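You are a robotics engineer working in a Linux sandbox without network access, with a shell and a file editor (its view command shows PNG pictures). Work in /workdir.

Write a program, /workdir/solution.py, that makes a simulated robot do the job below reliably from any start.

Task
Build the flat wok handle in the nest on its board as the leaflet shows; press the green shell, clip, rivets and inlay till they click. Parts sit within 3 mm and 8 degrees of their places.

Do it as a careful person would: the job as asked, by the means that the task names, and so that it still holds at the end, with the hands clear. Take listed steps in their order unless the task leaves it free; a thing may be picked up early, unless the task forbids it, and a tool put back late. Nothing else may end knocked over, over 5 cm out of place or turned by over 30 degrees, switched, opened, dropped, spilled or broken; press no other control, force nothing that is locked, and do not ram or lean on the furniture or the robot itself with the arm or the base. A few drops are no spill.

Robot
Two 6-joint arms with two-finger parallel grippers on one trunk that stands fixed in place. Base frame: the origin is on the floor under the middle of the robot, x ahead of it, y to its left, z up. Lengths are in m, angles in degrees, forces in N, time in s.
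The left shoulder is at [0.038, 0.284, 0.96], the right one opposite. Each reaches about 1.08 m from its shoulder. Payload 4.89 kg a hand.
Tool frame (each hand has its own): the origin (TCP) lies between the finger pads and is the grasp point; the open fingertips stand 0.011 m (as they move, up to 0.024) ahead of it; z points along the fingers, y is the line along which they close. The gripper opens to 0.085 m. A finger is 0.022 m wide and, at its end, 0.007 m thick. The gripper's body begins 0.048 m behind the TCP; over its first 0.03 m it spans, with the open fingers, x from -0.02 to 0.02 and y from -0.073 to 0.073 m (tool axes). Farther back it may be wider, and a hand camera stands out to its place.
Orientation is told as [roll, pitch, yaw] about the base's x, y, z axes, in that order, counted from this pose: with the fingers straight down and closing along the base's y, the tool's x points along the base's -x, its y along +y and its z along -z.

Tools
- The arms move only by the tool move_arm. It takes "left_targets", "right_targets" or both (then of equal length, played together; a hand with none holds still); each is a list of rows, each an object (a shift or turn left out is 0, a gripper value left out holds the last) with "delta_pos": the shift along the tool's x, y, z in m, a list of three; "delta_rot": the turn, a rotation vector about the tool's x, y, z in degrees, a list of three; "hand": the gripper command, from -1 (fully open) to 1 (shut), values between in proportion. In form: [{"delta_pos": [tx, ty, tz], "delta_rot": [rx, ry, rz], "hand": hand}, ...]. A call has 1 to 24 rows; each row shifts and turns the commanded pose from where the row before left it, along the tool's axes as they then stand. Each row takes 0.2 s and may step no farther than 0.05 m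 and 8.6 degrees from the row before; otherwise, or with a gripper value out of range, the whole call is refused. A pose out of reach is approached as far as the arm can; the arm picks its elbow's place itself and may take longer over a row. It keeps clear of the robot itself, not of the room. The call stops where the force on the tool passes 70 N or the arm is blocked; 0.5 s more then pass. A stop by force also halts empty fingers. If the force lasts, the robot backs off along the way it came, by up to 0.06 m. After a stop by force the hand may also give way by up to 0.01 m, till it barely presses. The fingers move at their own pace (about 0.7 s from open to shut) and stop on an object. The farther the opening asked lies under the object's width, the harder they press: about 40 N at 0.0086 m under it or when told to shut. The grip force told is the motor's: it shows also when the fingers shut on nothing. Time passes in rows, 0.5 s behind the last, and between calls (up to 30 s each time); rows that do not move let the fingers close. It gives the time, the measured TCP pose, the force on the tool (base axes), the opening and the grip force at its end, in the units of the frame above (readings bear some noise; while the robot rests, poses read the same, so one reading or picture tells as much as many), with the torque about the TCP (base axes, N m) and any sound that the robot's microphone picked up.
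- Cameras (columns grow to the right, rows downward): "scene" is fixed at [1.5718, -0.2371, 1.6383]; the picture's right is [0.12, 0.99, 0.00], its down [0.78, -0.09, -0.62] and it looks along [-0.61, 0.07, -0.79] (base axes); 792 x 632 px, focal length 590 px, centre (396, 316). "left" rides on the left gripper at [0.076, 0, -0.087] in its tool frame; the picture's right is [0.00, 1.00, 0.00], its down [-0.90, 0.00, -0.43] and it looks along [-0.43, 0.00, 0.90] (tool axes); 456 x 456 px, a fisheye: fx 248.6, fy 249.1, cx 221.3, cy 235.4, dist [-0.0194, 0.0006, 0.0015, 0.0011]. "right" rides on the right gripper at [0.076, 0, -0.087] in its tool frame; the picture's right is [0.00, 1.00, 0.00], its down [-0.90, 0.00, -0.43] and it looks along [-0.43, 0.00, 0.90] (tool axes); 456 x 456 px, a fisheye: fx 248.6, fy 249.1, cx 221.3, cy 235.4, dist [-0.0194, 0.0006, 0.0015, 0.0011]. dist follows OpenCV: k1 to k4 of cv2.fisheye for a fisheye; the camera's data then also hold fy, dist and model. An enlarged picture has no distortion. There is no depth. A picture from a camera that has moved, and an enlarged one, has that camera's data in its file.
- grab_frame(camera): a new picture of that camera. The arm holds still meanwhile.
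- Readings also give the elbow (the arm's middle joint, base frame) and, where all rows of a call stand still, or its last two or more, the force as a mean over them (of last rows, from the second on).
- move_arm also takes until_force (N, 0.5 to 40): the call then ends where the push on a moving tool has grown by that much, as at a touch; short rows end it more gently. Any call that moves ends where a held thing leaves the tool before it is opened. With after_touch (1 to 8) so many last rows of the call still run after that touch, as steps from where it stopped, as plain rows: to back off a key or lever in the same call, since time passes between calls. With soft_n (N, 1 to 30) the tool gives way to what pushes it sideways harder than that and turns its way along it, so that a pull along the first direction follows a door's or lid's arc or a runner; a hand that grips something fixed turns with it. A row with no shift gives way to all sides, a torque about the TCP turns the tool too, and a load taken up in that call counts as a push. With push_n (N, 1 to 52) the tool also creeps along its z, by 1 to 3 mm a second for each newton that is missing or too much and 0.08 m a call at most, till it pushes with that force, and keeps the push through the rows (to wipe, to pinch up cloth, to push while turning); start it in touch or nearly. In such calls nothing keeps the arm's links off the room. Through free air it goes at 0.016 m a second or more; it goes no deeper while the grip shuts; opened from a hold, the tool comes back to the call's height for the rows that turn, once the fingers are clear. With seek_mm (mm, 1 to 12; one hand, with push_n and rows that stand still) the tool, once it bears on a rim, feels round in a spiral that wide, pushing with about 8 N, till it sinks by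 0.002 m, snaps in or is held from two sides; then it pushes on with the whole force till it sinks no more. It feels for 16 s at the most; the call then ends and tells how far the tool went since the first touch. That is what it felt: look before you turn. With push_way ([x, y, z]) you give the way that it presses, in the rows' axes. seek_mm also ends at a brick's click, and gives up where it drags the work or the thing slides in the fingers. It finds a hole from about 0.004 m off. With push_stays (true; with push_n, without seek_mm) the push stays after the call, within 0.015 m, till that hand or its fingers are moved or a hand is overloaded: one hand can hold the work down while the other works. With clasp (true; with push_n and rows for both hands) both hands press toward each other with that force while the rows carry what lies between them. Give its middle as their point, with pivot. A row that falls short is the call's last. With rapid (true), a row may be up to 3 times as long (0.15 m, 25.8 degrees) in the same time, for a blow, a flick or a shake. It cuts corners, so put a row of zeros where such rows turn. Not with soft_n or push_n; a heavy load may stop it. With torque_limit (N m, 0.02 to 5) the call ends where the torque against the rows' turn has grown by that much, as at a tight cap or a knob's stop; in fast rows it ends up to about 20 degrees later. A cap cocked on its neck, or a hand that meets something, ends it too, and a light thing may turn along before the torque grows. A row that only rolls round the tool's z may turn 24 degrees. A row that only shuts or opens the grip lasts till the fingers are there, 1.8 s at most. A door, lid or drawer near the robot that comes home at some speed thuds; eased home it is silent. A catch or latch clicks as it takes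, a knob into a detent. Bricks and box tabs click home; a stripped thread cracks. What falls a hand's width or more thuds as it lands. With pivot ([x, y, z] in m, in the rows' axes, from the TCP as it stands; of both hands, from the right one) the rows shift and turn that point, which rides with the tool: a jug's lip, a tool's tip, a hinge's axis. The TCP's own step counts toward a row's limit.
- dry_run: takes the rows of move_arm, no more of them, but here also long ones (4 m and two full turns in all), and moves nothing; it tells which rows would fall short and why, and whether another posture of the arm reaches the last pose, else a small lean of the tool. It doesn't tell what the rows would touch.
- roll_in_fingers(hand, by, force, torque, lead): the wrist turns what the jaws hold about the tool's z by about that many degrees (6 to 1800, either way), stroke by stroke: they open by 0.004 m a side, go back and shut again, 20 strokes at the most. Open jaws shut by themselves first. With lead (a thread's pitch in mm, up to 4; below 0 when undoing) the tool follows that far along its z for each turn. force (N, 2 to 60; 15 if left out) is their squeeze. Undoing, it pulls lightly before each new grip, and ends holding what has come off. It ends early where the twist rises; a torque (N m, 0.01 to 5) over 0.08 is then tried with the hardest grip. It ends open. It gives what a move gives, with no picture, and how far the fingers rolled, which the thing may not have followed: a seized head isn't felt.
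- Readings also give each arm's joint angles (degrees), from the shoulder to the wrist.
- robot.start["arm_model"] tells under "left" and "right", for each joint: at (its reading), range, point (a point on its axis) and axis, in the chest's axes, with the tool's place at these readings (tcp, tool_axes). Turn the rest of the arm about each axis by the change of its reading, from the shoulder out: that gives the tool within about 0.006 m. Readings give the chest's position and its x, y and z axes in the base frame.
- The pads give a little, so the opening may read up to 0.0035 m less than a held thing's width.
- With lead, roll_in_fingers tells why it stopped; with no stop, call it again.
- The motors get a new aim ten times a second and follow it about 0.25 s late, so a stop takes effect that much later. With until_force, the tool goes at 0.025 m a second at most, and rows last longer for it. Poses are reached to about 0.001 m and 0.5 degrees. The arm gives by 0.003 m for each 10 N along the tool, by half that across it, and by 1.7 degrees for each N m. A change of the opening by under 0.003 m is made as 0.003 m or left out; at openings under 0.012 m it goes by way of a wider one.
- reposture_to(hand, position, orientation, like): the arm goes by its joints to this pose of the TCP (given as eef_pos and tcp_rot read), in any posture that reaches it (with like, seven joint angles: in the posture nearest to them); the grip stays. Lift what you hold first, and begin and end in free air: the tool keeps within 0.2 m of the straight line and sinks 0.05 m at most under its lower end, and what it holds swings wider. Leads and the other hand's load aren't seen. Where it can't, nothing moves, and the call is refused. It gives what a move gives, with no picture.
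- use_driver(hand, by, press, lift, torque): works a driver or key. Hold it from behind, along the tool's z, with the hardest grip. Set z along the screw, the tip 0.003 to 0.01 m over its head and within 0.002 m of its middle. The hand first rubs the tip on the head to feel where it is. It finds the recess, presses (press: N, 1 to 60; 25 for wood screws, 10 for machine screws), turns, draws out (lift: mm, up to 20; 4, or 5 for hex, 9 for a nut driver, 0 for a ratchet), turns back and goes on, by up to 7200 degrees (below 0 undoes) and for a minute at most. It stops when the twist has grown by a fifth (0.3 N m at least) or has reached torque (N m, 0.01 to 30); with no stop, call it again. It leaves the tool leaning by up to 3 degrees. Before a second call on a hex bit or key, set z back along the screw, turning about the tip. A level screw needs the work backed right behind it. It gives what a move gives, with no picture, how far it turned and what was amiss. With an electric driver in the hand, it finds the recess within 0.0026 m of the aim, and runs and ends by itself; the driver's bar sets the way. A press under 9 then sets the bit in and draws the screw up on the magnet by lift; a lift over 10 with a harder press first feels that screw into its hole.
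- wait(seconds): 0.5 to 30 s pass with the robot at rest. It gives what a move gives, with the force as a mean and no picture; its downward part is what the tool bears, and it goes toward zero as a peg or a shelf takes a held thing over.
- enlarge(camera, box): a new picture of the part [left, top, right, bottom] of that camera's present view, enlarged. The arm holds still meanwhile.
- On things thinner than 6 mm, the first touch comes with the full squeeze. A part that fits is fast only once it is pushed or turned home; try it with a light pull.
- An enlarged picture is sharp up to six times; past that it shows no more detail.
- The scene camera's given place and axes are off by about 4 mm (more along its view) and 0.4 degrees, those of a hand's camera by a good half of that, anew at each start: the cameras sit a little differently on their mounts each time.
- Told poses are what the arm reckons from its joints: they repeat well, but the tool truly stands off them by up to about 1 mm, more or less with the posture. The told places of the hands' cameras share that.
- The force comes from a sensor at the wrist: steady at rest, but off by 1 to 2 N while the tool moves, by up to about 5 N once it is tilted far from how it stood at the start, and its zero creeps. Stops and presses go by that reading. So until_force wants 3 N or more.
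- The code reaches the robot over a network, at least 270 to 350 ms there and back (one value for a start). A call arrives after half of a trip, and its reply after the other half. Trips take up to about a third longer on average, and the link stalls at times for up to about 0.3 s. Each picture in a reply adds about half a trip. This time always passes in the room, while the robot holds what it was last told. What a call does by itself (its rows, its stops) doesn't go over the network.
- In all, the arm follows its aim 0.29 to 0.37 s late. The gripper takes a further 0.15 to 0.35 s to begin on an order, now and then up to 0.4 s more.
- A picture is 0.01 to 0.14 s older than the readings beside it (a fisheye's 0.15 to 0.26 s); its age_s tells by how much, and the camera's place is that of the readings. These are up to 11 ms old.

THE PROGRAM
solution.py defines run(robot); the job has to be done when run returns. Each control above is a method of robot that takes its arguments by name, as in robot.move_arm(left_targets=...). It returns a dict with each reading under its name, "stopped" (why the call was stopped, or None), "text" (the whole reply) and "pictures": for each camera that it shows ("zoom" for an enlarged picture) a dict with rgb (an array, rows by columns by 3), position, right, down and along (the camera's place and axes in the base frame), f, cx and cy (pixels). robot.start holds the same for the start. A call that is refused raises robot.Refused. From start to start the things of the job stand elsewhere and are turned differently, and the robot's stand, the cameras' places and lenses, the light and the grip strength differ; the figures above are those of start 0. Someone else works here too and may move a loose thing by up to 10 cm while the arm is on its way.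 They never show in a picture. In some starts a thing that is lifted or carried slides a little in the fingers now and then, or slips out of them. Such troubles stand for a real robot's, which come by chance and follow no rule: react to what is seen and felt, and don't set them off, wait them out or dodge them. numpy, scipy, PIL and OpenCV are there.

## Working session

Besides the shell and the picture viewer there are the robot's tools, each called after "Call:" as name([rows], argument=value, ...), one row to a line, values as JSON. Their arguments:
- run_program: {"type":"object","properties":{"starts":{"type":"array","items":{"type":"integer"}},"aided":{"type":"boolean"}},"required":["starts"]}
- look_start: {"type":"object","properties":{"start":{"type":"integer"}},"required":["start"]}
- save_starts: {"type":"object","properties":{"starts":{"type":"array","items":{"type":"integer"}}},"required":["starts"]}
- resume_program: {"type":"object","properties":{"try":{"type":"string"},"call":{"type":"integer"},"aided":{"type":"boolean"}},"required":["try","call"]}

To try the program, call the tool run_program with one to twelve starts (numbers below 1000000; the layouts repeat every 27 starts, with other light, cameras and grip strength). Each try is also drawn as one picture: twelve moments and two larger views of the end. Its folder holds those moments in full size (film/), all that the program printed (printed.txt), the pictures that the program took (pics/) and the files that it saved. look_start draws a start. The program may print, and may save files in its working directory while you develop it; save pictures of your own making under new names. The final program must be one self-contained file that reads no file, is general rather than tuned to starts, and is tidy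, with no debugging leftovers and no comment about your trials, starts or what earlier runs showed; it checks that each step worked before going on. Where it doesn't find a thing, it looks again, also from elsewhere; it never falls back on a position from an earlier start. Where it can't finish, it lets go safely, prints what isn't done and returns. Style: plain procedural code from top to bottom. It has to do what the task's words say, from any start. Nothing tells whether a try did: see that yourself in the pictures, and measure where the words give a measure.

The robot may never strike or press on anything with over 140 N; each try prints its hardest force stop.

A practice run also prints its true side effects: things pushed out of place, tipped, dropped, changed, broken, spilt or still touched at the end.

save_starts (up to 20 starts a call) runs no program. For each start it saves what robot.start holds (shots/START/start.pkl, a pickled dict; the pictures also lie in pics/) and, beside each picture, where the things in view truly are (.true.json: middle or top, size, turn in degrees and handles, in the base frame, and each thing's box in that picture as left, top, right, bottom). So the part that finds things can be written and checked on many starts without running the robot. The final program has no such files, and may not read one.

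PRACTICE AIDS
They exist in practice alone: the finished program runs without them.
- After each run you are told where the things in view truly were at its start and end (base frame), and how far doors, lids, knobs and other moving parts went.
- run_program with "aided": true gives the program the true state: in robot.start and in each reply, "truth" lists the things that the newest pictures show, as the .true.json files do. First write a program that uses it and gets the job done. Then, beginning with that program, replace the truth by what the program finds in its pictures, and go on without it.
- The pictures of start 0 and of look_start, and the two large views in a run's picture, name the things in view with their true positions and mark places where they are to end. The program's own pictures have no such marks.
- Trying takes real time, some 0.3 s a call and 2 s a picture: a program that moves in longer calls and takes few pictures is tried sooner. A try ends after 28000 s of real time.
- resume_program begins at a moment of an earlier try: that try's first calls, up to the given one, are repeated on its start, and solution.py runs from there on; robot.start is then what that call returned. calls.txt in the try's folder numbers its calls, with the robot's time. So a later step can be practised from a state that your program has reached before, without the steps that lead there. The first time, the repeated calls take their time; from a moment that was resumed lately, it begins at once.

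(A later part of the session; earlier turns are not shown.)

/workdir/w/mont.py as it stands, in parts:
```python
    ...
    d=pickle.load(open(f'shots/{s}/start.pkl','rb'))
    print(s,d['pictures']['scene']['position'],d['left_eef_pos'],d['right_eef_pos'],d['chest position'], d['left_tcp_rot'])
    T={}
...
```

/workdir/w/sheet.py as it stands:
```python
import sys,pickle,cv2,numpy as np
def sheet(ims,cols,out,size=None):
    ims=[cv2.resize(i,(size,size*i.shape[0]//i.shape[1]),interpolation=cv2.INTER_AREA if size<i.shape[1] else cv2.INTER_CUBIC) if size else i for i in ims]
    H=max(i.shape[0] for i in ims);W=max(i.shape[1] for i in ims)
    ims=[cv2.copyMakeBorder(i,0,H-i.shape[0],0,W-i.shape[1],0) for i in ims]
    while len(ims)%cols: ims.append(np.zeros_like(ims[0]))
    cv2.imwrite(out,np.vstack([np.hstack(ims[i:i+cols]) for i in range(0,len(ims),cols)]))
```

```bash
cd /workdir; grep skip runs/006_start12/printed.txt | tr '\n' ';'; python3 -c "
import sys;sys.path.insert(0,'w')
from sheet import *
V=pickle.load(open('runs/006_start12/views.pkl','rb'))
print([(i,v['name']) for i,v in enumerate(V)])
I=[v['rgb'][:,:,::-1] for v in V]
sheet([I[0],I[2],I[4],I[7]]+[v['rgb'][:,:,::-1] for v in V if v['name'] in('balance','clip')][:8],4,'w/a.png')
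"
```

```text
[(0, 'fingers'), (1, 'fingers'), (2, 'fingers'), (3, 'fingers'), (4, 'fingers'), (5, 'fingers'), (6, 'fingers'), (7, 'fingers'), (8, 'shell'), (9, 'posts'), (10, 'ring'), (11, 'green'), (12, 'tang'), (13, 'white'), (14, 'balance'), (15, 'liner'), (16, 'rivet'), (17, 'clip'), (18, 'inlay'), (19, 'shell'), (20, 'posts'), (21, 'ring'), (22, 'green'), (23, 'tang'), (24, 'white'), (25, 'balance'), (26, 'liner'), (27, 'rivet'), (28, 'clip'), (29, 'inlay'), (30, 'shell'), (31, 'posts'), (32, 'ring'), (33, 'green'), (34, 'tang'), (35, 'white'), (36, 'balance'), (37, 'liner'), (38, 'rivet'), (39, 'clip'), (40, 'inlay'), (41, 'shell'), (42, 'posts'), (43, 'ring'), (44, 'green'), (45, 'tang'), (46, 'white'), (47, 'balance'), (48, 'liner'), (49, 'rivet'), (50, 'clip'), (51, 'inlay'), (52, 'shell'), (53, 'posts'), (54, 'ring'), (55, 'green'), (56, 'tang'), (57, 'white'), (58, 'balance'), (59, 'liner'), (60, 'rivet'), (61, 'clip'), (62, 'inlay')]
```

View /workdir/w/a.png

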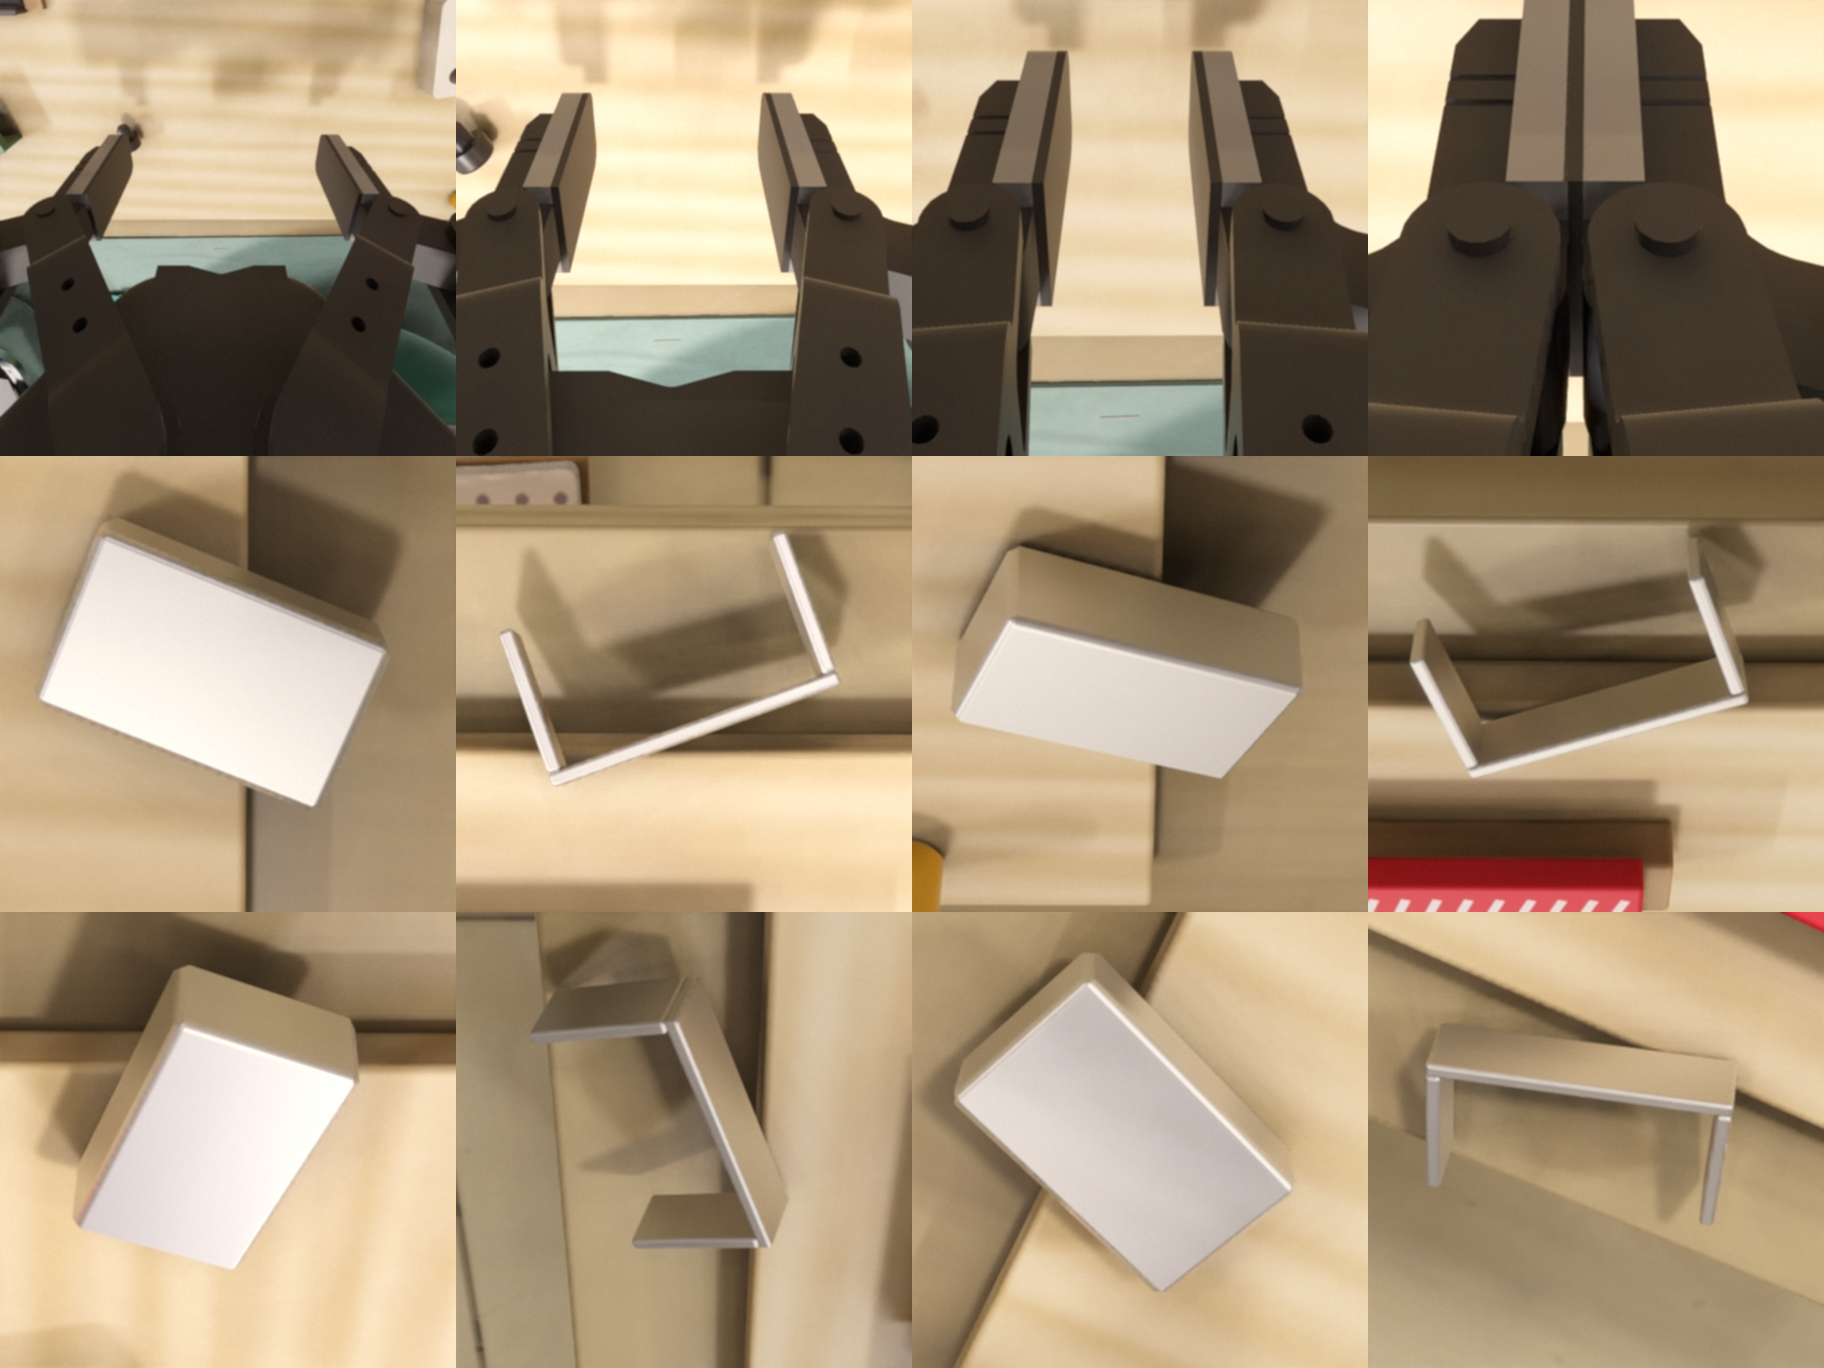

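```bash
cd /workdir; cat > w/ortho.py <<'E'
import sys;sys.path.insert(0,'w')
from sheet import *
def proj(v,P):
    q=(P-v['position'])@np.array([v['right'],v['down'],v['along']]).T
    return q[...,:2]/q[...,2:]*v['f']+[v['cx']-.5,v['cy']-.5]
def ortho(v,c,yaw,z,x0,x1,y0,y1,s=8,gain=1):
    X,Y=np.meshgrid(np.arange(x0,x1,1/s),np.arange(y1,y0,-1/s))
    a=np.radians(yaw)
    P=np.dstack([c[0]+(X*np.cos(a)-Y*np.sin(a))/1e3,c[1]+(X*np.sin(a)+Y*np.cos(a))/1e3,np.full_like(X,z)])
    u=proj(v,P).astype(np.float32)
    im=cv2.remap(v['rgb'][:,:,::-1],u[...,0],u[...,1],cv2.INTER_CUBIC)
    im=(255*(im/255.)**gain).astype(np.uint8)
    for x in range(-500,500,10):
        if x0<x<x1:
            i=int((x-x0)*s); 
            for y in range(-500,500,10):
                if y0<y<y1: cv2.drawMarker(im,(i,int((y1-y)*s)),(255,255,0),0,5)
            cv2.putText(im,str(x),(i-8,12),0,.4,(255,0,0))
    for y in range(-500,500,10):
        if y0<y<y1: cv2.putText(im,str(y),(0,int((y1-y)*s)+4),0,.4,(255,0,0))
    return im
if __name__=='__main__':
    V=pickle.load(open('runs/006_start12/views.pkl','rb'))
    W=pickle.load(open('runs/005_start4/views.pkl','rb'))
    sheet([ortho(V[8],(.732,-.145),-45,.766,-100,100,-30,30,gain=.6),ortho(V[11],(.813,-.102),-32,.774,-100,100,-25,25),
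      np.hstack([ortho(V[12],(.603,-.076),-127,.7615,-50,50,-30,30),ortho(V[18],(.502,.049),-45,.774,-50,50,-30,30)])],1,'w/a.png')
E
python3 w/ortho.py
```

```text
(no output)
```

View /workdir/w/a.png

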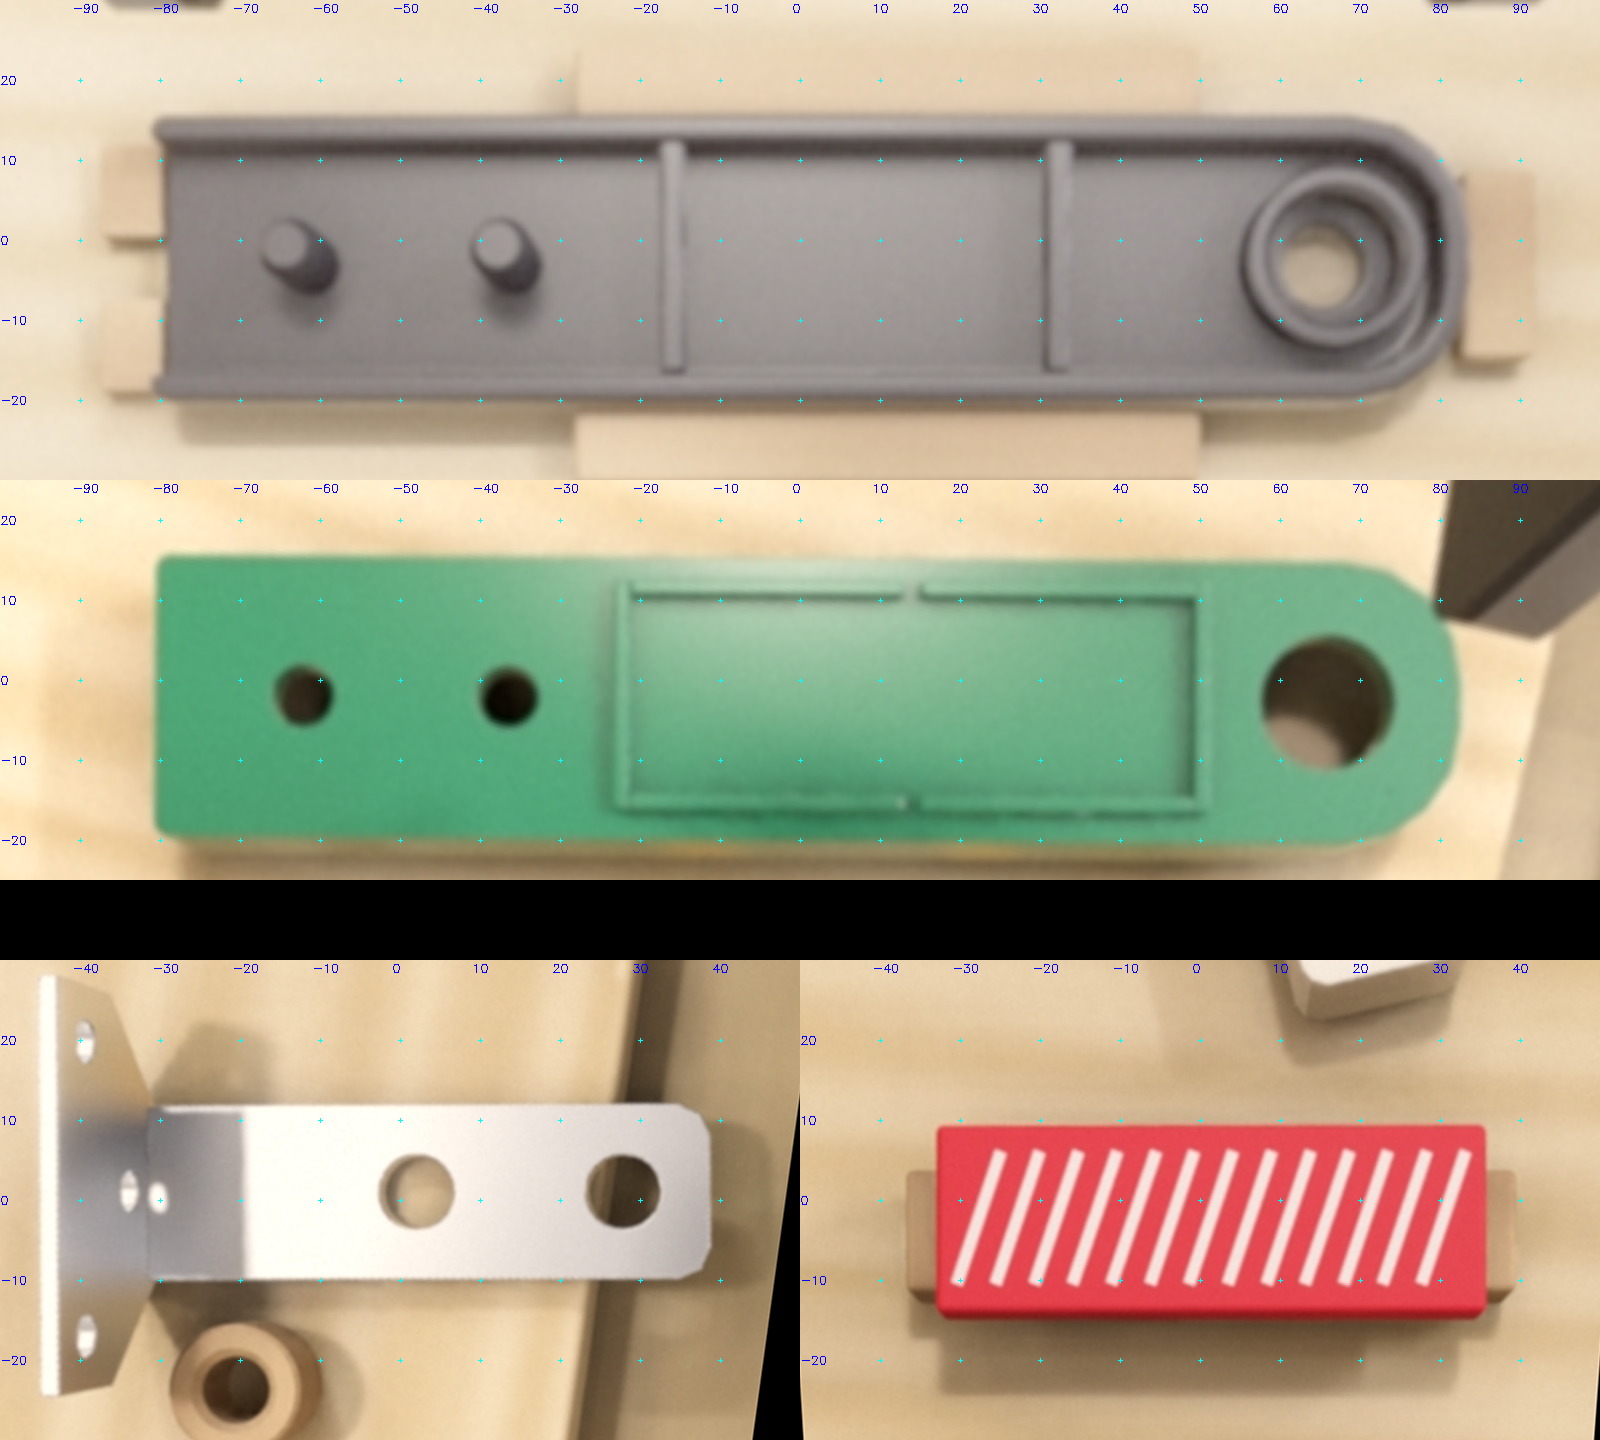

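```bash
cd /workdir; mkdir -p src; cat > src/a_geom.py <<'E'
import cv2
import numpy as np
from scipy.spatial import ConvexHull
from scipy.spatial.transform import Rotation

X, Y, Z = np.eye(3)


# ---------------------------------------------------------------- poses (4 x 4, in mm)

def unit(v):
    return v / (np.linalg.norm(v, axis=-1, keepdims=True) + 1e-12)


def turn(axis, degrees):
    T = np.eye(4)
    T[:3, :3] = cv2.Rodrigues(np.radians(degrees) * unit(np.array(axis, float)))[0]
    return T


def shift(x, y, z):
    T = np.eye(4)
    T[:3, 3] = x, y, z
    return T


def frame(x, y, z, origin):
    T = np.eye(4)
    T[:3] = np.transpose([x, y, z, origin])
    return T


def inv(T):
    return np.linalg.inv(T)


def apply(T, points):
    return np.asarray(points) @ T[:3, :3].T + T[:3, 3]


def from_twist(t):
    T = shift(*t[:3])
    T[:3, :3] = cv2.Rodrigues(np.array(t[3:], float))[0]
    return T


def to_twist(T):
    return np.r_[T[:3, 3], Rotation.from_matrix(T[:3, :3]).as_rotvec()]


def angle_between(a, b):
    return np.degrees(np.arccos(np.clip(unit(a) @ unit(b), -1, 1)))


# ---------------------------------------------------------------- shapes

def box(x0, x1, y0, y1, z0, z1):
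    return np.array([[x, y, z] for x in (x0, x1) for y in (y0, y1) for z in (z0, z1)], float)


def prism(outline, z0, z1):
    return np.array([[x, y, z] for x, y in outline for z in (z0, z1)], float)


def circle(x, y, z, radius, count=24):
    a = np.arange(count) * 2 * np.pi / count
    return np.c_[x + radius * np.cos(a), y + radius * np.sin(a), np.full(count, z)]


def lathe(x, y, profile):
    return np.vstack([circle(x, y, z, radius) for radius, z in profile])


def rounded(x0, x1, half, r0, r1, steps):
    """Outline of a rectangle whose corners at x0 and x1 have the radii r0 and r1."""
    a = np.linspace(0, np.pi / 2, steps + 1)
    side = np.vstack([np.c_[x0 + r0 - r0 * np.cos(a), half - r0 + r0 * np.sin(a)],
                      np.c_[x1 - r1 + r1 * np.sin(a), half - r1 + r1 * np.cos(a)]])
    return np.vstack([side, side[::-1] * [1, -1]])


def planes_of(vertices):
    return np.unique(np.round(ConvexHull(vertices).equations, 6), axis=0)


def make_model(solids, lines=(), spacing=1.5):
    """Edge samples of convex solids (vertices, edge radius) and of closed lines on faces (points, normal)."""
    edges = []
    for vertices, radius in solids:
        hull = ConvexHull(vertices)
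        for i, (simplex, around) in enumerate(zip(hull.simplices, hull.neighbors)):
            for k, j in enumerate(around):
                n1, n2 = hull.equations[i, :3], hull.equations[j, :3]
                if i < j and n1 @ n2 < 0.9999:
                    a, b = vertices[np.delete(simplex, k)]
                    edges.append((a, b, n1, n2, radius, n1 @ n2 < 0.8, True))
    for points, normal in lines:
        edges += [(a, b, normal, normal, 0, True, False) for a, b in zip(points, np.roll(points, 1, 0))]
    rows = []
    for a, b, n1, n2, radius, crease, outline in edges:
        length = np.linalg.norm(b - a)
        count = int(np.ceil(length / spacing))
        core = radius * (n1 + n2) / (1 + n1 @ n2)
        for t in (np.arange(count) + 0.5) / max(count, 1):
            rows.append(np.r_[a + t * (b - a) - core, (b - a) / length, n1, n2, radius, length / count, crease, outline])
    return {'edges': np.array(rows), 'solids': [v for v, _ in solids], 'planes': [planes_of(v) for v, _ in solids],
            'vertices': np.vstack([v for v, _ in solids])}


def hidden(points, eye, solids):
    """Which of the points are behind one of the convex solids, seen from the eye."""
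    out = np.zeros(len(points), bool)
    for planes in solids:
        start = points @ planes[:, :3].T + planes[:, 3] + 0.08
        end = planes[:, :3] @ eye + planes[:, 3]
        t = start / np.where(np.abs(start - end) < 1e-9, 1e-9, start - end)
        enter = np.where(start > 0, np.where(end > 0, 2, t), 0).max(1)
        leave = np.where((end > 0) & (start <= 0), t, 1).min(1)
        out |= enter < leave
    return out


def visible_edges(model, eye, stride=1):
    """Points, directions and lengths of the model's edge samples that show from the eye (model frame)."""
    e = model['edges'][::stride]
    ray = unit(eye - e[:, :3])
    front1, front2 = (ray * e[:, 6:9]).sum(1), (ray * e[:, 9:12]).sum(1)
    outline = (front1 * front2 < 0) & (e[:, 15] > 0)
    keep = outline | ((front1 > 0.03) & (front2 > 0.03) & (e[:, 14] > 0))
    e, ray, outline = e[keep], ray[keep], outline[keep]
    middle = unit(e[:, 6:9] + e[:, 9:12])
    across = unit(np.cross(ray, e[:, 3:6]))
    across *= np.sign((across * middle).sum(1))[:, None]
    points = e[:, :3] + e[:, 12:13] * np.where(outline[:, None], across, middle)
    corner = e[:, :3] + e[:, 12:13] * 2 * middle / np.linalg.norm(e[:, 6:9] + e[:, 9:12], axis=1)[:, None]
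    seen = ~hidden(corner, eye, model['planes'])
    return points[seen], e[seen, 3:6], e[seen, 13] * stride
E
cat > src/c_fit.py <<'E'


# ---------------------------------------------------------------- fitting models to the edges in pictures

MOUNT = {'left': np.eye(4), 'right': np.eye(4), 'scene': np.eye(4)}


def make_view(picture, camera):
    """A picture with its camera and its colour gradients, scaled so that 1 is a clear edge."""
    rgb = picture['rgb'].astype(np.float32)
    image = cv2.GaussianBlur(np.log(rgb + 30), (0, 0), 1.0)
    gx, gy = cv2.Scharr(image, -1, 1, 0) / 32, cv2.Scharr(image, -1, 0, 1) / 32
    level = max(0.012, 3.5 * float(np.median(np.sqrt((gx * gx + gy * gy).sum(2)))))
    told = frame(picture['right'], picture['down'], picture['along'], 1000 * np.array(picture['position']))
    told[:3, :3] = Rotation.from_matrix(told[:3, :3]).as_matrix()
    return {'rgb': rgb, 'gx': gx / level, 'gy': gy / level, 'camera': camera, 'told': told, 'f': picture['f'],
            'centre': np.array([picture['cx'], picture['cy']]) - 0.5, 'screens': []}


def camera_pose(view):
    return view['told'] @ MOUNT[view['camera']]


def project(view, points):
    q = apply(inv(camera_pose(view)), points)
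    return q[..., :2] / np.maximum(q[..., 2:], 1) * view['f'] + view['centre']


def sample(image, pixels):
    pixels = pixels.astype(np.float32)
    return cv2.remap(image, pixels[..., 0], pixels[..., 1], cv2.INTER_LINEAR, borderMode=cv2.BORDER_CONSTANT)


def in_picture(view, pixels, margin=3):
    return ((pixels > margin) & (pixels < np.array(view['rgb'].shape[1::-1]) - 1 - margin)).all(-1)


def draw_edges(model, T, view, stride=1, crop=True):
    """The model's visible edge samples at pose T: places in the model and the camera, pixels, normals, lengths."""
    eye = camera_pose(view)
    M = inv(eye) @ T
    points, tangents, lengths = visible_edges(model, inv(M)[:3, 3], stride)
    q, t = apply(M, points), tangents @ M[:3, :3].T
    depth = np.maximum(q[:, 2:], 1)
    pixels = q[:, :2] / depth * view['f'] + view['centre']
    along = t[:, :2] - q[:, :2] / depth * t[:, 2:]
    lengths = lengths * np.linalg.norm(along, axis=1)
    keep = q[:, 2] > 20
    if crop:
        keep &= in_picture(view, pixels) & ~hidden(apply(T, points), eye[:3, 3], view['screens'])
    return points[keep], q[keep], pixels[keep], unit(along[keep])[:, ::-1] * [1, -1], lengths[keep]


def match_edges(view, pixels, normals, reach):
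    """Offset along each normal to the likeliest edge within reach (pixels), and how clear that edge is (0 to 1)."""
    steps = np.arange(-np.ceil(reach) - 1, np.ceil(reach) + 2)
    line = pixels[:, None] + steps[:, None] * normals[:, None]
    nx, ny = normals[:, :1, None], normals[:, 1:, None]
    side = 1.5 * normals[:, None, ::-1] * [1, -1]
    gx, gy = (sum(sample(view[g], line + k * side) for k in (-1, 0, 1)) / 3 for g in ('gx', 'gy'))
    across, along = np.linalg.norm(gx * nx + gy * ny, axis=2), np.linalg.norm(gy * nx - gx * ny, axis=2)
    left, here, right = across[:, :-2], across[:, 1:-1], across[:, 2:]
    strength = np.where((here > left) & (here >= right), np.maximum(here - 1.5 * along[:, 1:-1], 0), 0)
    best = np.argmax(np.minimum(strength, 12) ** 0.6 * np.exp(-(steps[1:-1] / reach) ** 2), axis=1)
    pick = np.arange(len(best)), best
    fine = 0.5 * (left - right)[pick] / np.minimum((left - 2 * here + right)[pick], -1e-6)
    return steps[1:-1][best] + np.clip(fine, -0.5, 0.5), np.clip(strength[pick] - 0.4, 0, 1)


def edge_equations(model, T, view, reach, stride=1):
    """Misfits (mm), weights and the misfits' derivatives by the model's twist and by the camera's."""
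    points, q, pixels, normals, lengths = draw_edges(model, T, view, stride)
    if len(points) < 4:
        return np.zeros(0), np.zeros(0), np.zeros((0, 6)), np.zeros((0, 6)), np.zeros(0)
    scale = view['f'] / q[:, 2]
    reach = max(reach * np.median(scale), 1.8)
    offset, clear = match_edges(view, pixels, normals, reach)
    normal = np.c_[normals, -(normals * q[:, :2]).sum(1) / q[:, 2]]
    own = normal @ (inv(camera_pose(view)) @ T)[:3, :3]
    weight = lengths * clear / (1 + (offset / (0.5 * reach)) ** 2)
    return offset / scale, weight, np.c_[own, np.cross(points, own)], -np.c_[normal, np.cross(q, normal)], lengths


def fit(model, T, views, reaches=(2, 2, 1, 1, 0.5, 0.5), spread=(20, 20, 20, 1, 1, 1), stride=1):
    """The pose near T that lays the model's edges on those of the views; spread: how far T may be off (mm, rad)."""
    start, stiffness = T, np.diag(1 / np.square(spread)) if np.ndim(spread) == 1 else spread
    for reach in reaches:
        A, b = stiffness.copy(), stiffness @ to_twist(inv(T) @ start)
        for view in views:
            misfit, weight, J, _, _ = edge_equations(model, T, view, reach, stride)
            A += J.T * weight @ J / reach
            b += J.T * weight @ misfit / reach
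        damping = np.diag([0.1, 0.1, 0.1, 10, 10, 10])
        T = T @ from_twist(np.linalg.solve(A + damping, b))
    return T


def support(model, T, views, reach=0.6):
    """The share of the model's visible edges that the views show, and how much edge (mm) was in view."""
    found = total = 0.0
    for view in views:
        _, weight, _, _, lengths = edge_equations(model, T, view, reach)
        found, total = found + weight.sum(), total + lengths.sum()
    return found / max(total, 1e-6), total
E
cat > w/pm.py <<'E'
# parametric models for offline measuring
exec(open('/workdir/src/a_geom.py').read()); exec(open('/workdir/src/c_fit.py').read())
import pickle,sys
sys.path.insert(0,'/workdir/w')
from sheet import sheet
def rect(x0,x1,y0,y1,z): return np.array([[x0,y0,z],[x1,y0,z],[x1,y1,z],[x0,y1,z]],float)
def lower(L=83,W=18,wi=15,h=8,fl=2.5,R=16,p1=-64,p2=-38,pr=4,pt=2.6,ph=14,pc=11,r1=-17.3,r2=31.7,rw=1.3,rh=7,cx=66,co=11.3,ci=9.3,ch=8,hr=5.3,rr=1.0):
    out=rounded(-L,L,W,0,R,4); end=out[5:15]; inner=rounded(-L,L-(W-wi),wi,0,R-(W-wi),4)[5:15]
    sol=[(prism(out,0,fl),0)]
    sol+=[(box(-L,L-R,s*wi,s*W,0,h),rr) for s in(1,-1)]
    sol+=[(prism([end[i],end[i+1],inner[i],inner[i+1]],0,h),rr) for i in range(9)]
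    sol+=[(lathe(p,0,[(pr,fl),(pr,pc),(pt,ph)]),0) for p in(p1,p2)]
    sol+=[(box(r-rw,r+rw,-wi,wi,fl,rh),0.4) for r in(r1,r2)]
    sol+=[(lathe(cx,0,[(co,fl),(co,ch)]),0)]
    return make_model(sol,[(circle(cx,0,ch,ci),Z)])
def green(L=83,W=18,h=14.5,R=16,p1=-64,p2=-38,pr=3.75,cx=66,cr=8.3,f0=-22.5,f1=48.7,fw=12.5,ft=1.8,fh=1.5,rr=0.3,wi=15,th=2.5):
    sol=[(prism(rounded(-L,L,W,1,R,4),0,h),rr)]
    sol+=[(box(f0-ft,f0,-fw-ft,fw+ft,h,h+fh),0),(box(f1,f1+ft,-fw-ft,fw+ft,h,h+fh),0),(box(f0,f1,fw,fw+ft,h,h+fh),0),(box(f0,f1,-fw-ft,-fw,h,h+fh),0)]
    return make_model(sol,[(circle(p1,0,h,pr),Z),(circle(p2,0,h,pr),Z),(circle(cx,0,h,cr),Z)])
def tang(x1=36.5,xi=-34.5,xo=-36.5,W=11,t=2.5,R=4,h1=-0.5,h2=25.5,hr=4.65,fw=23.5,fh=27,fk=15,fb=11,fy=17,fz=19,fz2=6,fr=2.2):
    fl=np.array([[x,s*y,z] for x in(xo,xi) for s in(1,-1) for y,z in((fb,0),(fw,fk),(fw,fh))])
    lines=[(circle(h,0,t,hr),Z) for h in(h1,h2)]
    for x,n in((xo,-X),(xi,X)):
        for y,z in((fy,fz),(-fy,fz),(0,fz2)): lines.append((circle(z,y,x,fr,12)[:,::-1],n))
    return make_model([(prism(rounded(xi,x1,W,0,R,2),0,t),0),(fl,0)],lines,1)
def white(L=24,W=11.5,h=12,R=3,p=13,pr=4.4,rr=0.3):
    return make_model([(prism(rounded(-L,L,W,R,R,2),-h/2,h/2),rr)],[(circle(x,0,s*h/2,pr),s*Z) for x in(p,-p) for s in(1,-1)],1)
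def balance(L=22,W=13.5,h=14,rr=0.8):
    return make_model([(box(-L,L,-W,W,-h/2,h/2),rr)],[],1)
def liner(r=7.5,h=19.5,c=1.2,ch=1.2,ri=5.2):
    return make_model([(lathe(0,0,[(r,-h/2),(r,h/2-ch),(r-c,h/2)]),0)],[(circle(0,0,s*h/2,ri),s*Z) for s in(1,-1)],1)
def rivet(r=6,h=7,c=1.2,ch=1.2,s=3.5,l=8,tc=1,th=2):
    return make_model([(lathe(0,0,[(r,0),(r,h-ch),(r-0.3*c,h-0.3*ch),(r-c,h)]),0),(lathe(0,0,[(s,0),(s,th-l),(s-tc,-l)]),0)],[],.7)
def clip(W=20.5,t=1.8,h=22,d=5,rr=0.5,tb=1.8):
    return make_model([(box(-d,d,-W,W,h/2-tb,h/2),rr)]+[(box(-d,d,s*W,s*(W-t),-h/2,h/2-tb),rr) for s in(1,-1)],[],1)
def inlay(L=35,W=12,h=6,rr=0.8,pitch=4.9,sw=0.9,sl=8.5,sk=2.7,x0=0):
    ls=[(np.array([[x-sk-sw,-sl,h/2],[x-sk+sw,-sl,h/2],[x+sk+sw,sl,h/2],[x+sk-sw,sl,h/2]]),Z) for x in np.arange(-6,7)*pitch+x0]
    return make_model([(box(-L,L,-W,W,-h/2,h/2),rr)],ls,1.5)
def overlay(view,items,s=2,gain=.7):
    im=cv2.resize((255*(view['rgb'][:,:,::-1]/255)**gain).astype(np.uint8),None,fx=s,fy=s,interpolation=cv2.INTER_CUBIC)
    for m,T in items:
        for u in draw_edges(m,T,view)[2]: cv2.circle(im,tuple(np.round((u+.5)*s*16-8).astype(int)),14,(255,0,255),-1,cv2.LINE_AA,4)
    return im
def P(x,y,z,yaw): return shift(x,y,z)@turn(Z,yaw)
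E
cat > w/ba.py <<'E'
exec(open('/workdir/w/pm.py').read())
import inspect,time
from scipy.spatial import cKDTree
V=pickle.load(open('runs/006_start12/views.pkl','rb'))
for v in V: v['view']=make_view(v,'right')
def views(*n): return [v['view'] for v in V if v['name'] in n]
O={'lower':[lower,P(732,-145,759,-45),views('shell','posts','ring')],'green':[green,P(813,-102,759,-32),views('green')],'tang':[tang,P(603,-76,759,-127),views('tang')],
 'white':[white,P(554,76,765,-122),views('white')],'balance':[balance,P(514,161,766,-67),views('balance')],'liner':[liner,P(594,181,768.7,0),views('liner')],'inlay':[inlay,P(502,49,771,-45),views('inlay')]}
def bundle(O,reaches,free=True,fixed=()):
    for reach in reaches:
        idx={};n=6
        for k,o in O.items():
            if len(o)==3: o.append({p:q.default for p,q in inspect.signature(o[0]).parameters.items()})
            idx[k]=n; n+=6+len(o[3])
        A=np.eye(n)*(0.5 if free else 1e9);b=np.zeros(n)
        A[:6,:6]=np.diag([.1,.1,.1,100,100,100])
        for k,(fn,T,vs,par) in O.items():
            m=fn(**par); i=idx[k]; A[i:i+6,i:i+6]=np.diag([.1,.1,.1,10,10,10])
            D=[]
            if free:
                e=m['edges']; key=lambda e:np.c_[e[:,:3],2*(e[:,6:9]+e[:,9:12]),2*np.abs(e[:,3:6])]
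                for jj,p in enumerate(par):
                    if p in('rr',) or (k,p) in fixed: D.append(np.zeros((len(e),3))); continue
                    e2=fn(**{**par,p:par[p]+.05})['edges']; j=cKDTree(key(e2)).query(key(e))[1]
                    d=e2[j,:3]-e[:,:3]; d-=e[:,3:6]*(d*e[:,3:6]).sum(1)[:,None]; d[np.linalg.norm(d,axis=1)>.4]=0; D.append(d/.05)
                D=np.array(D); tree=cKDTree(e[:,:3])
            for v in vs:
                r,w,Jo,Jc,_=edge_equations(m,T,v,reach)
                J=np.zeros((len(r),n)); J[:,:6]=Jc; J[:,i:i+6]=Jo
                if free:
                    pts=draw_edges(m,T,v)[0]; j=tree.query(pts)[1]
                    J[:,i+6:i+6+len(par)]=np.einsum('pnk,nk->np',D[:,j],Jo[:,:3])
                A+=J.T*w@J; b+=J.T*w@r
        x=np.linalg.solve(A,b)
        MOUNT['right']=MOUNT['right']@from_twist(x[:6])
        for k,o in O.items():
            i=idx[k]; o[1]=o[1]@from_twist(x[i:i+6])
            for j,p in enumerate(o[3]): o[3][p]+=x[i+6+j]
        t=to_twist(MOUNT['right']); print(reach,np.round(t[:3],2),np.round(np.degrees(t[3:]),3))
def report(O):
    for k,o in O.items():
        m=o[0](**o[3]); t=to_twist(o[1])
        print(k,np.round(t[:3],2),np.round(o[1][:3,2],3),np.round(support(m,o[1],o[2])[0],2),', '.join(f'{p}={q:.2f}' for p,q in o[3].items()))
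if __name__=='__main__':
    bundle(O,[4,4,3,3,2,2,1.5,1],False); report(O)
    bundle(O,[1.5,1,1,1,.7,.7,.5,.5]); report(O)
    pickle.dump(({k:(o[1],o[3]) for k,o in O.items()},MOUNT),open('w/ba12.pkl','wb'))
    ims=[overlay(O[k][2][i],[(O[k][0](**O[k][3]),O[k][1])],1.5) for k,i in(('lower',4),('lower',5),('green',2),('tang',2),('white',1),('liner',1))]
    sheet(ims,3,'w/a.png')
E
time python3 w/ba.py
```

```text
4 [-0.24  0.96 -0.97] [ 0.098  0.266 -0.002]
4 [ 0.51  2.43 -2.01] [ 0.277  0.229 -0.035]
3 [ 1.17  2.79 -2.19] [ 0.258  0.13  -0.024]
3 [ 1.34  2.79 -2.24] [ 0.191  0.124 -0.016]
2 [ 1.41  2.32 -2.18] [ 0.042  0.121 -0.024]
2 [ 1.42  2.14 -2.13] [-0.02   0.125 -0.03 ]
1.5 [ 1.49  2.11 -2.12] [-0.036  0.11  -0.027]
1 [ 1.64  2.13 -2.09] [-0.03   0.073 -0.013]
lower [ 731.67 -144.61  759.51] [0.002 0.005 1.   ] 0.49 L=83.00, W=18.00, wi=15.00, h=8.00, fl=2.50, R=16.00, p1=-64.00, p2=-38.00, pr=4.00, pt=2.60, ph=14.00, pc=11.00, r1=-17.30, r2=31.70, rw=1.30, rh=7.00, cx=66.00, co=11.30, ci=9.30, ch=8.00, hr=5.30, rr=1.00
green [ 812.92 -101.49  758.63] [0.001 0.001 1.   ] 0.59 L=83.00, W=18.00, h=14.50, R=16.00, p1=-64.00, p2=-38.00, pr=3.75, cx=66.00, cr=8.30, f0=-22.50, f1=48.70, fw=12.50, ft=1.80, fh=1.50, rr=0.30, wi=15.00, th=2.50
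tang [602.56 -75.82 759.17] [0.004 0.003 1.   ] 0.69 x1=36.50, xi=-34.50, xo=-36.50, W=11.00, t=2.50, R=4.00, h1=-0.50, h2=25.50, hr=4.65, fw=23.50, fh=27.00, fk=15.00, fb=11.00, fy=17.00, fz=19.00, fz2=6.00, fr=2.20
white [554.1   76.52 764.86] [ 0.003 -0.002  1.   ] 0.79 L=24.00, W=11.50, h=12.00, R=3.00, p=13.00, pr=4.40, rr=0.30
balance [513.85 160.57 765.65] [0.02 0.01 1.  ] 0.49 L=22.00, W=13.50, h=14.00, rr=0.80
liner [593.75 181.25 768.77] [0.015 0.008 1.   ] 0.61 r=7.50, h=19.50, c=1.20, ch=1.20, ri=5.20
inlay [501.72  49.63 771.24] [0.012 0.001 1.   ] 0.74 L=35.00, W=12.00, h=6.00, rr=0.80, pitch=4.90, sw=0.90, sl=8.50, sk=2.70, x0=0.00
1.5 [ 1.54  2.27 -2.03] [-0.005  0.102 -0.016]
1 [ 1.56  2.33 -2.03] [ 0.005  0.095 -0.007]
1 [ 1.54  2.37 -2.04] [ 0.012  0.1   -0.006]
1 [ 1.5   2.37 -2.03] [ 0.015  0.113 -0.009]
0.7 [ 1.46  2.39 -2.05] [ 0.018  0.122 -0.009]
0.7 [ 1.43  2.4  -2.07] [ 0.019  0.129 -0.01 ]
0.5 [ 1.4   2.42 -2.07] [ 0.025  0.139 -0.01 ]
0.5 [ 1.38  2.44 -2.06] [ 0.032  0.144 -0.009]
lower [ 731.72 -144.61  759.43] [0.005 0.005 1.   ] 0.54 L=82.89, W=18.01, wi=14.78, h=8.23, fl=3.68, R=15.49, p1=-64.14, p2=-38.08, pr=3.86, pt=2.66, ph=14.09, pc=12.13, r1=-17.22, r2=31.33, rw=1.42, rh=8.19, cx=66.01, co=11.17, ci=8.95, ch=8.23, hr=5.30, rr=1.00
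green [ 812.91 -101.46  758.57] [-0.001 -0.005  1.   ] 0.65 L=83.05, W=17.82, h=14.58, R=15.28, p1=-64.06, p2=-38.02, pr=3.47, cx=66.25, cr=8.13, f0=-24.09, f1=49.26, fw=13.41, ft=0.34, fh=1.60, rr=0.30, wi=15.00, th=2.50
tang [602.6  -75.76 759.29] [ 0.001 -0.001  1.   ] 0.75 x1=36.56, xi=-34.52, xo=-36.56, W=11.02, t=2.64, R=4.10, h1=-0.53, h2=25.54, hr=4.64, fw=23.43, fh=26.81, fk=13.01, fb=11.00, fy=17.04, fz=19.92, fz2=7.88, fr=2.51
white [554.11  76.53 765.13] [ 0.003 -0.002  1.   ] 0.87 L=24.02, W=11.54, h=11.67, R=3.11, p=13.01, pr=4.67, rr=0.30
balance [513.79 160.52 765.77] [0.    0.004 1.   ] 0.6 L=21.34, W=13.21, h=13.78, rr=0.80
liner [593.67 181.19 768.88] [ 0.006 -0.006  1.   ] 0.84 r=7.59, h=19.55, c=0.74, ch=0.98, ri=5.40
inlay [501.66  49.76 771.15] [0.004 0.004 1.   ] 0.81 L=34.98, W=11.95, h=6.12, rr=0.80, pitch=4.91, sw=0.96, sl=8.59, sk=2.89, x0=0.08
real	0m39.298s
user	0m50.052s
sys	0m3.407s
```

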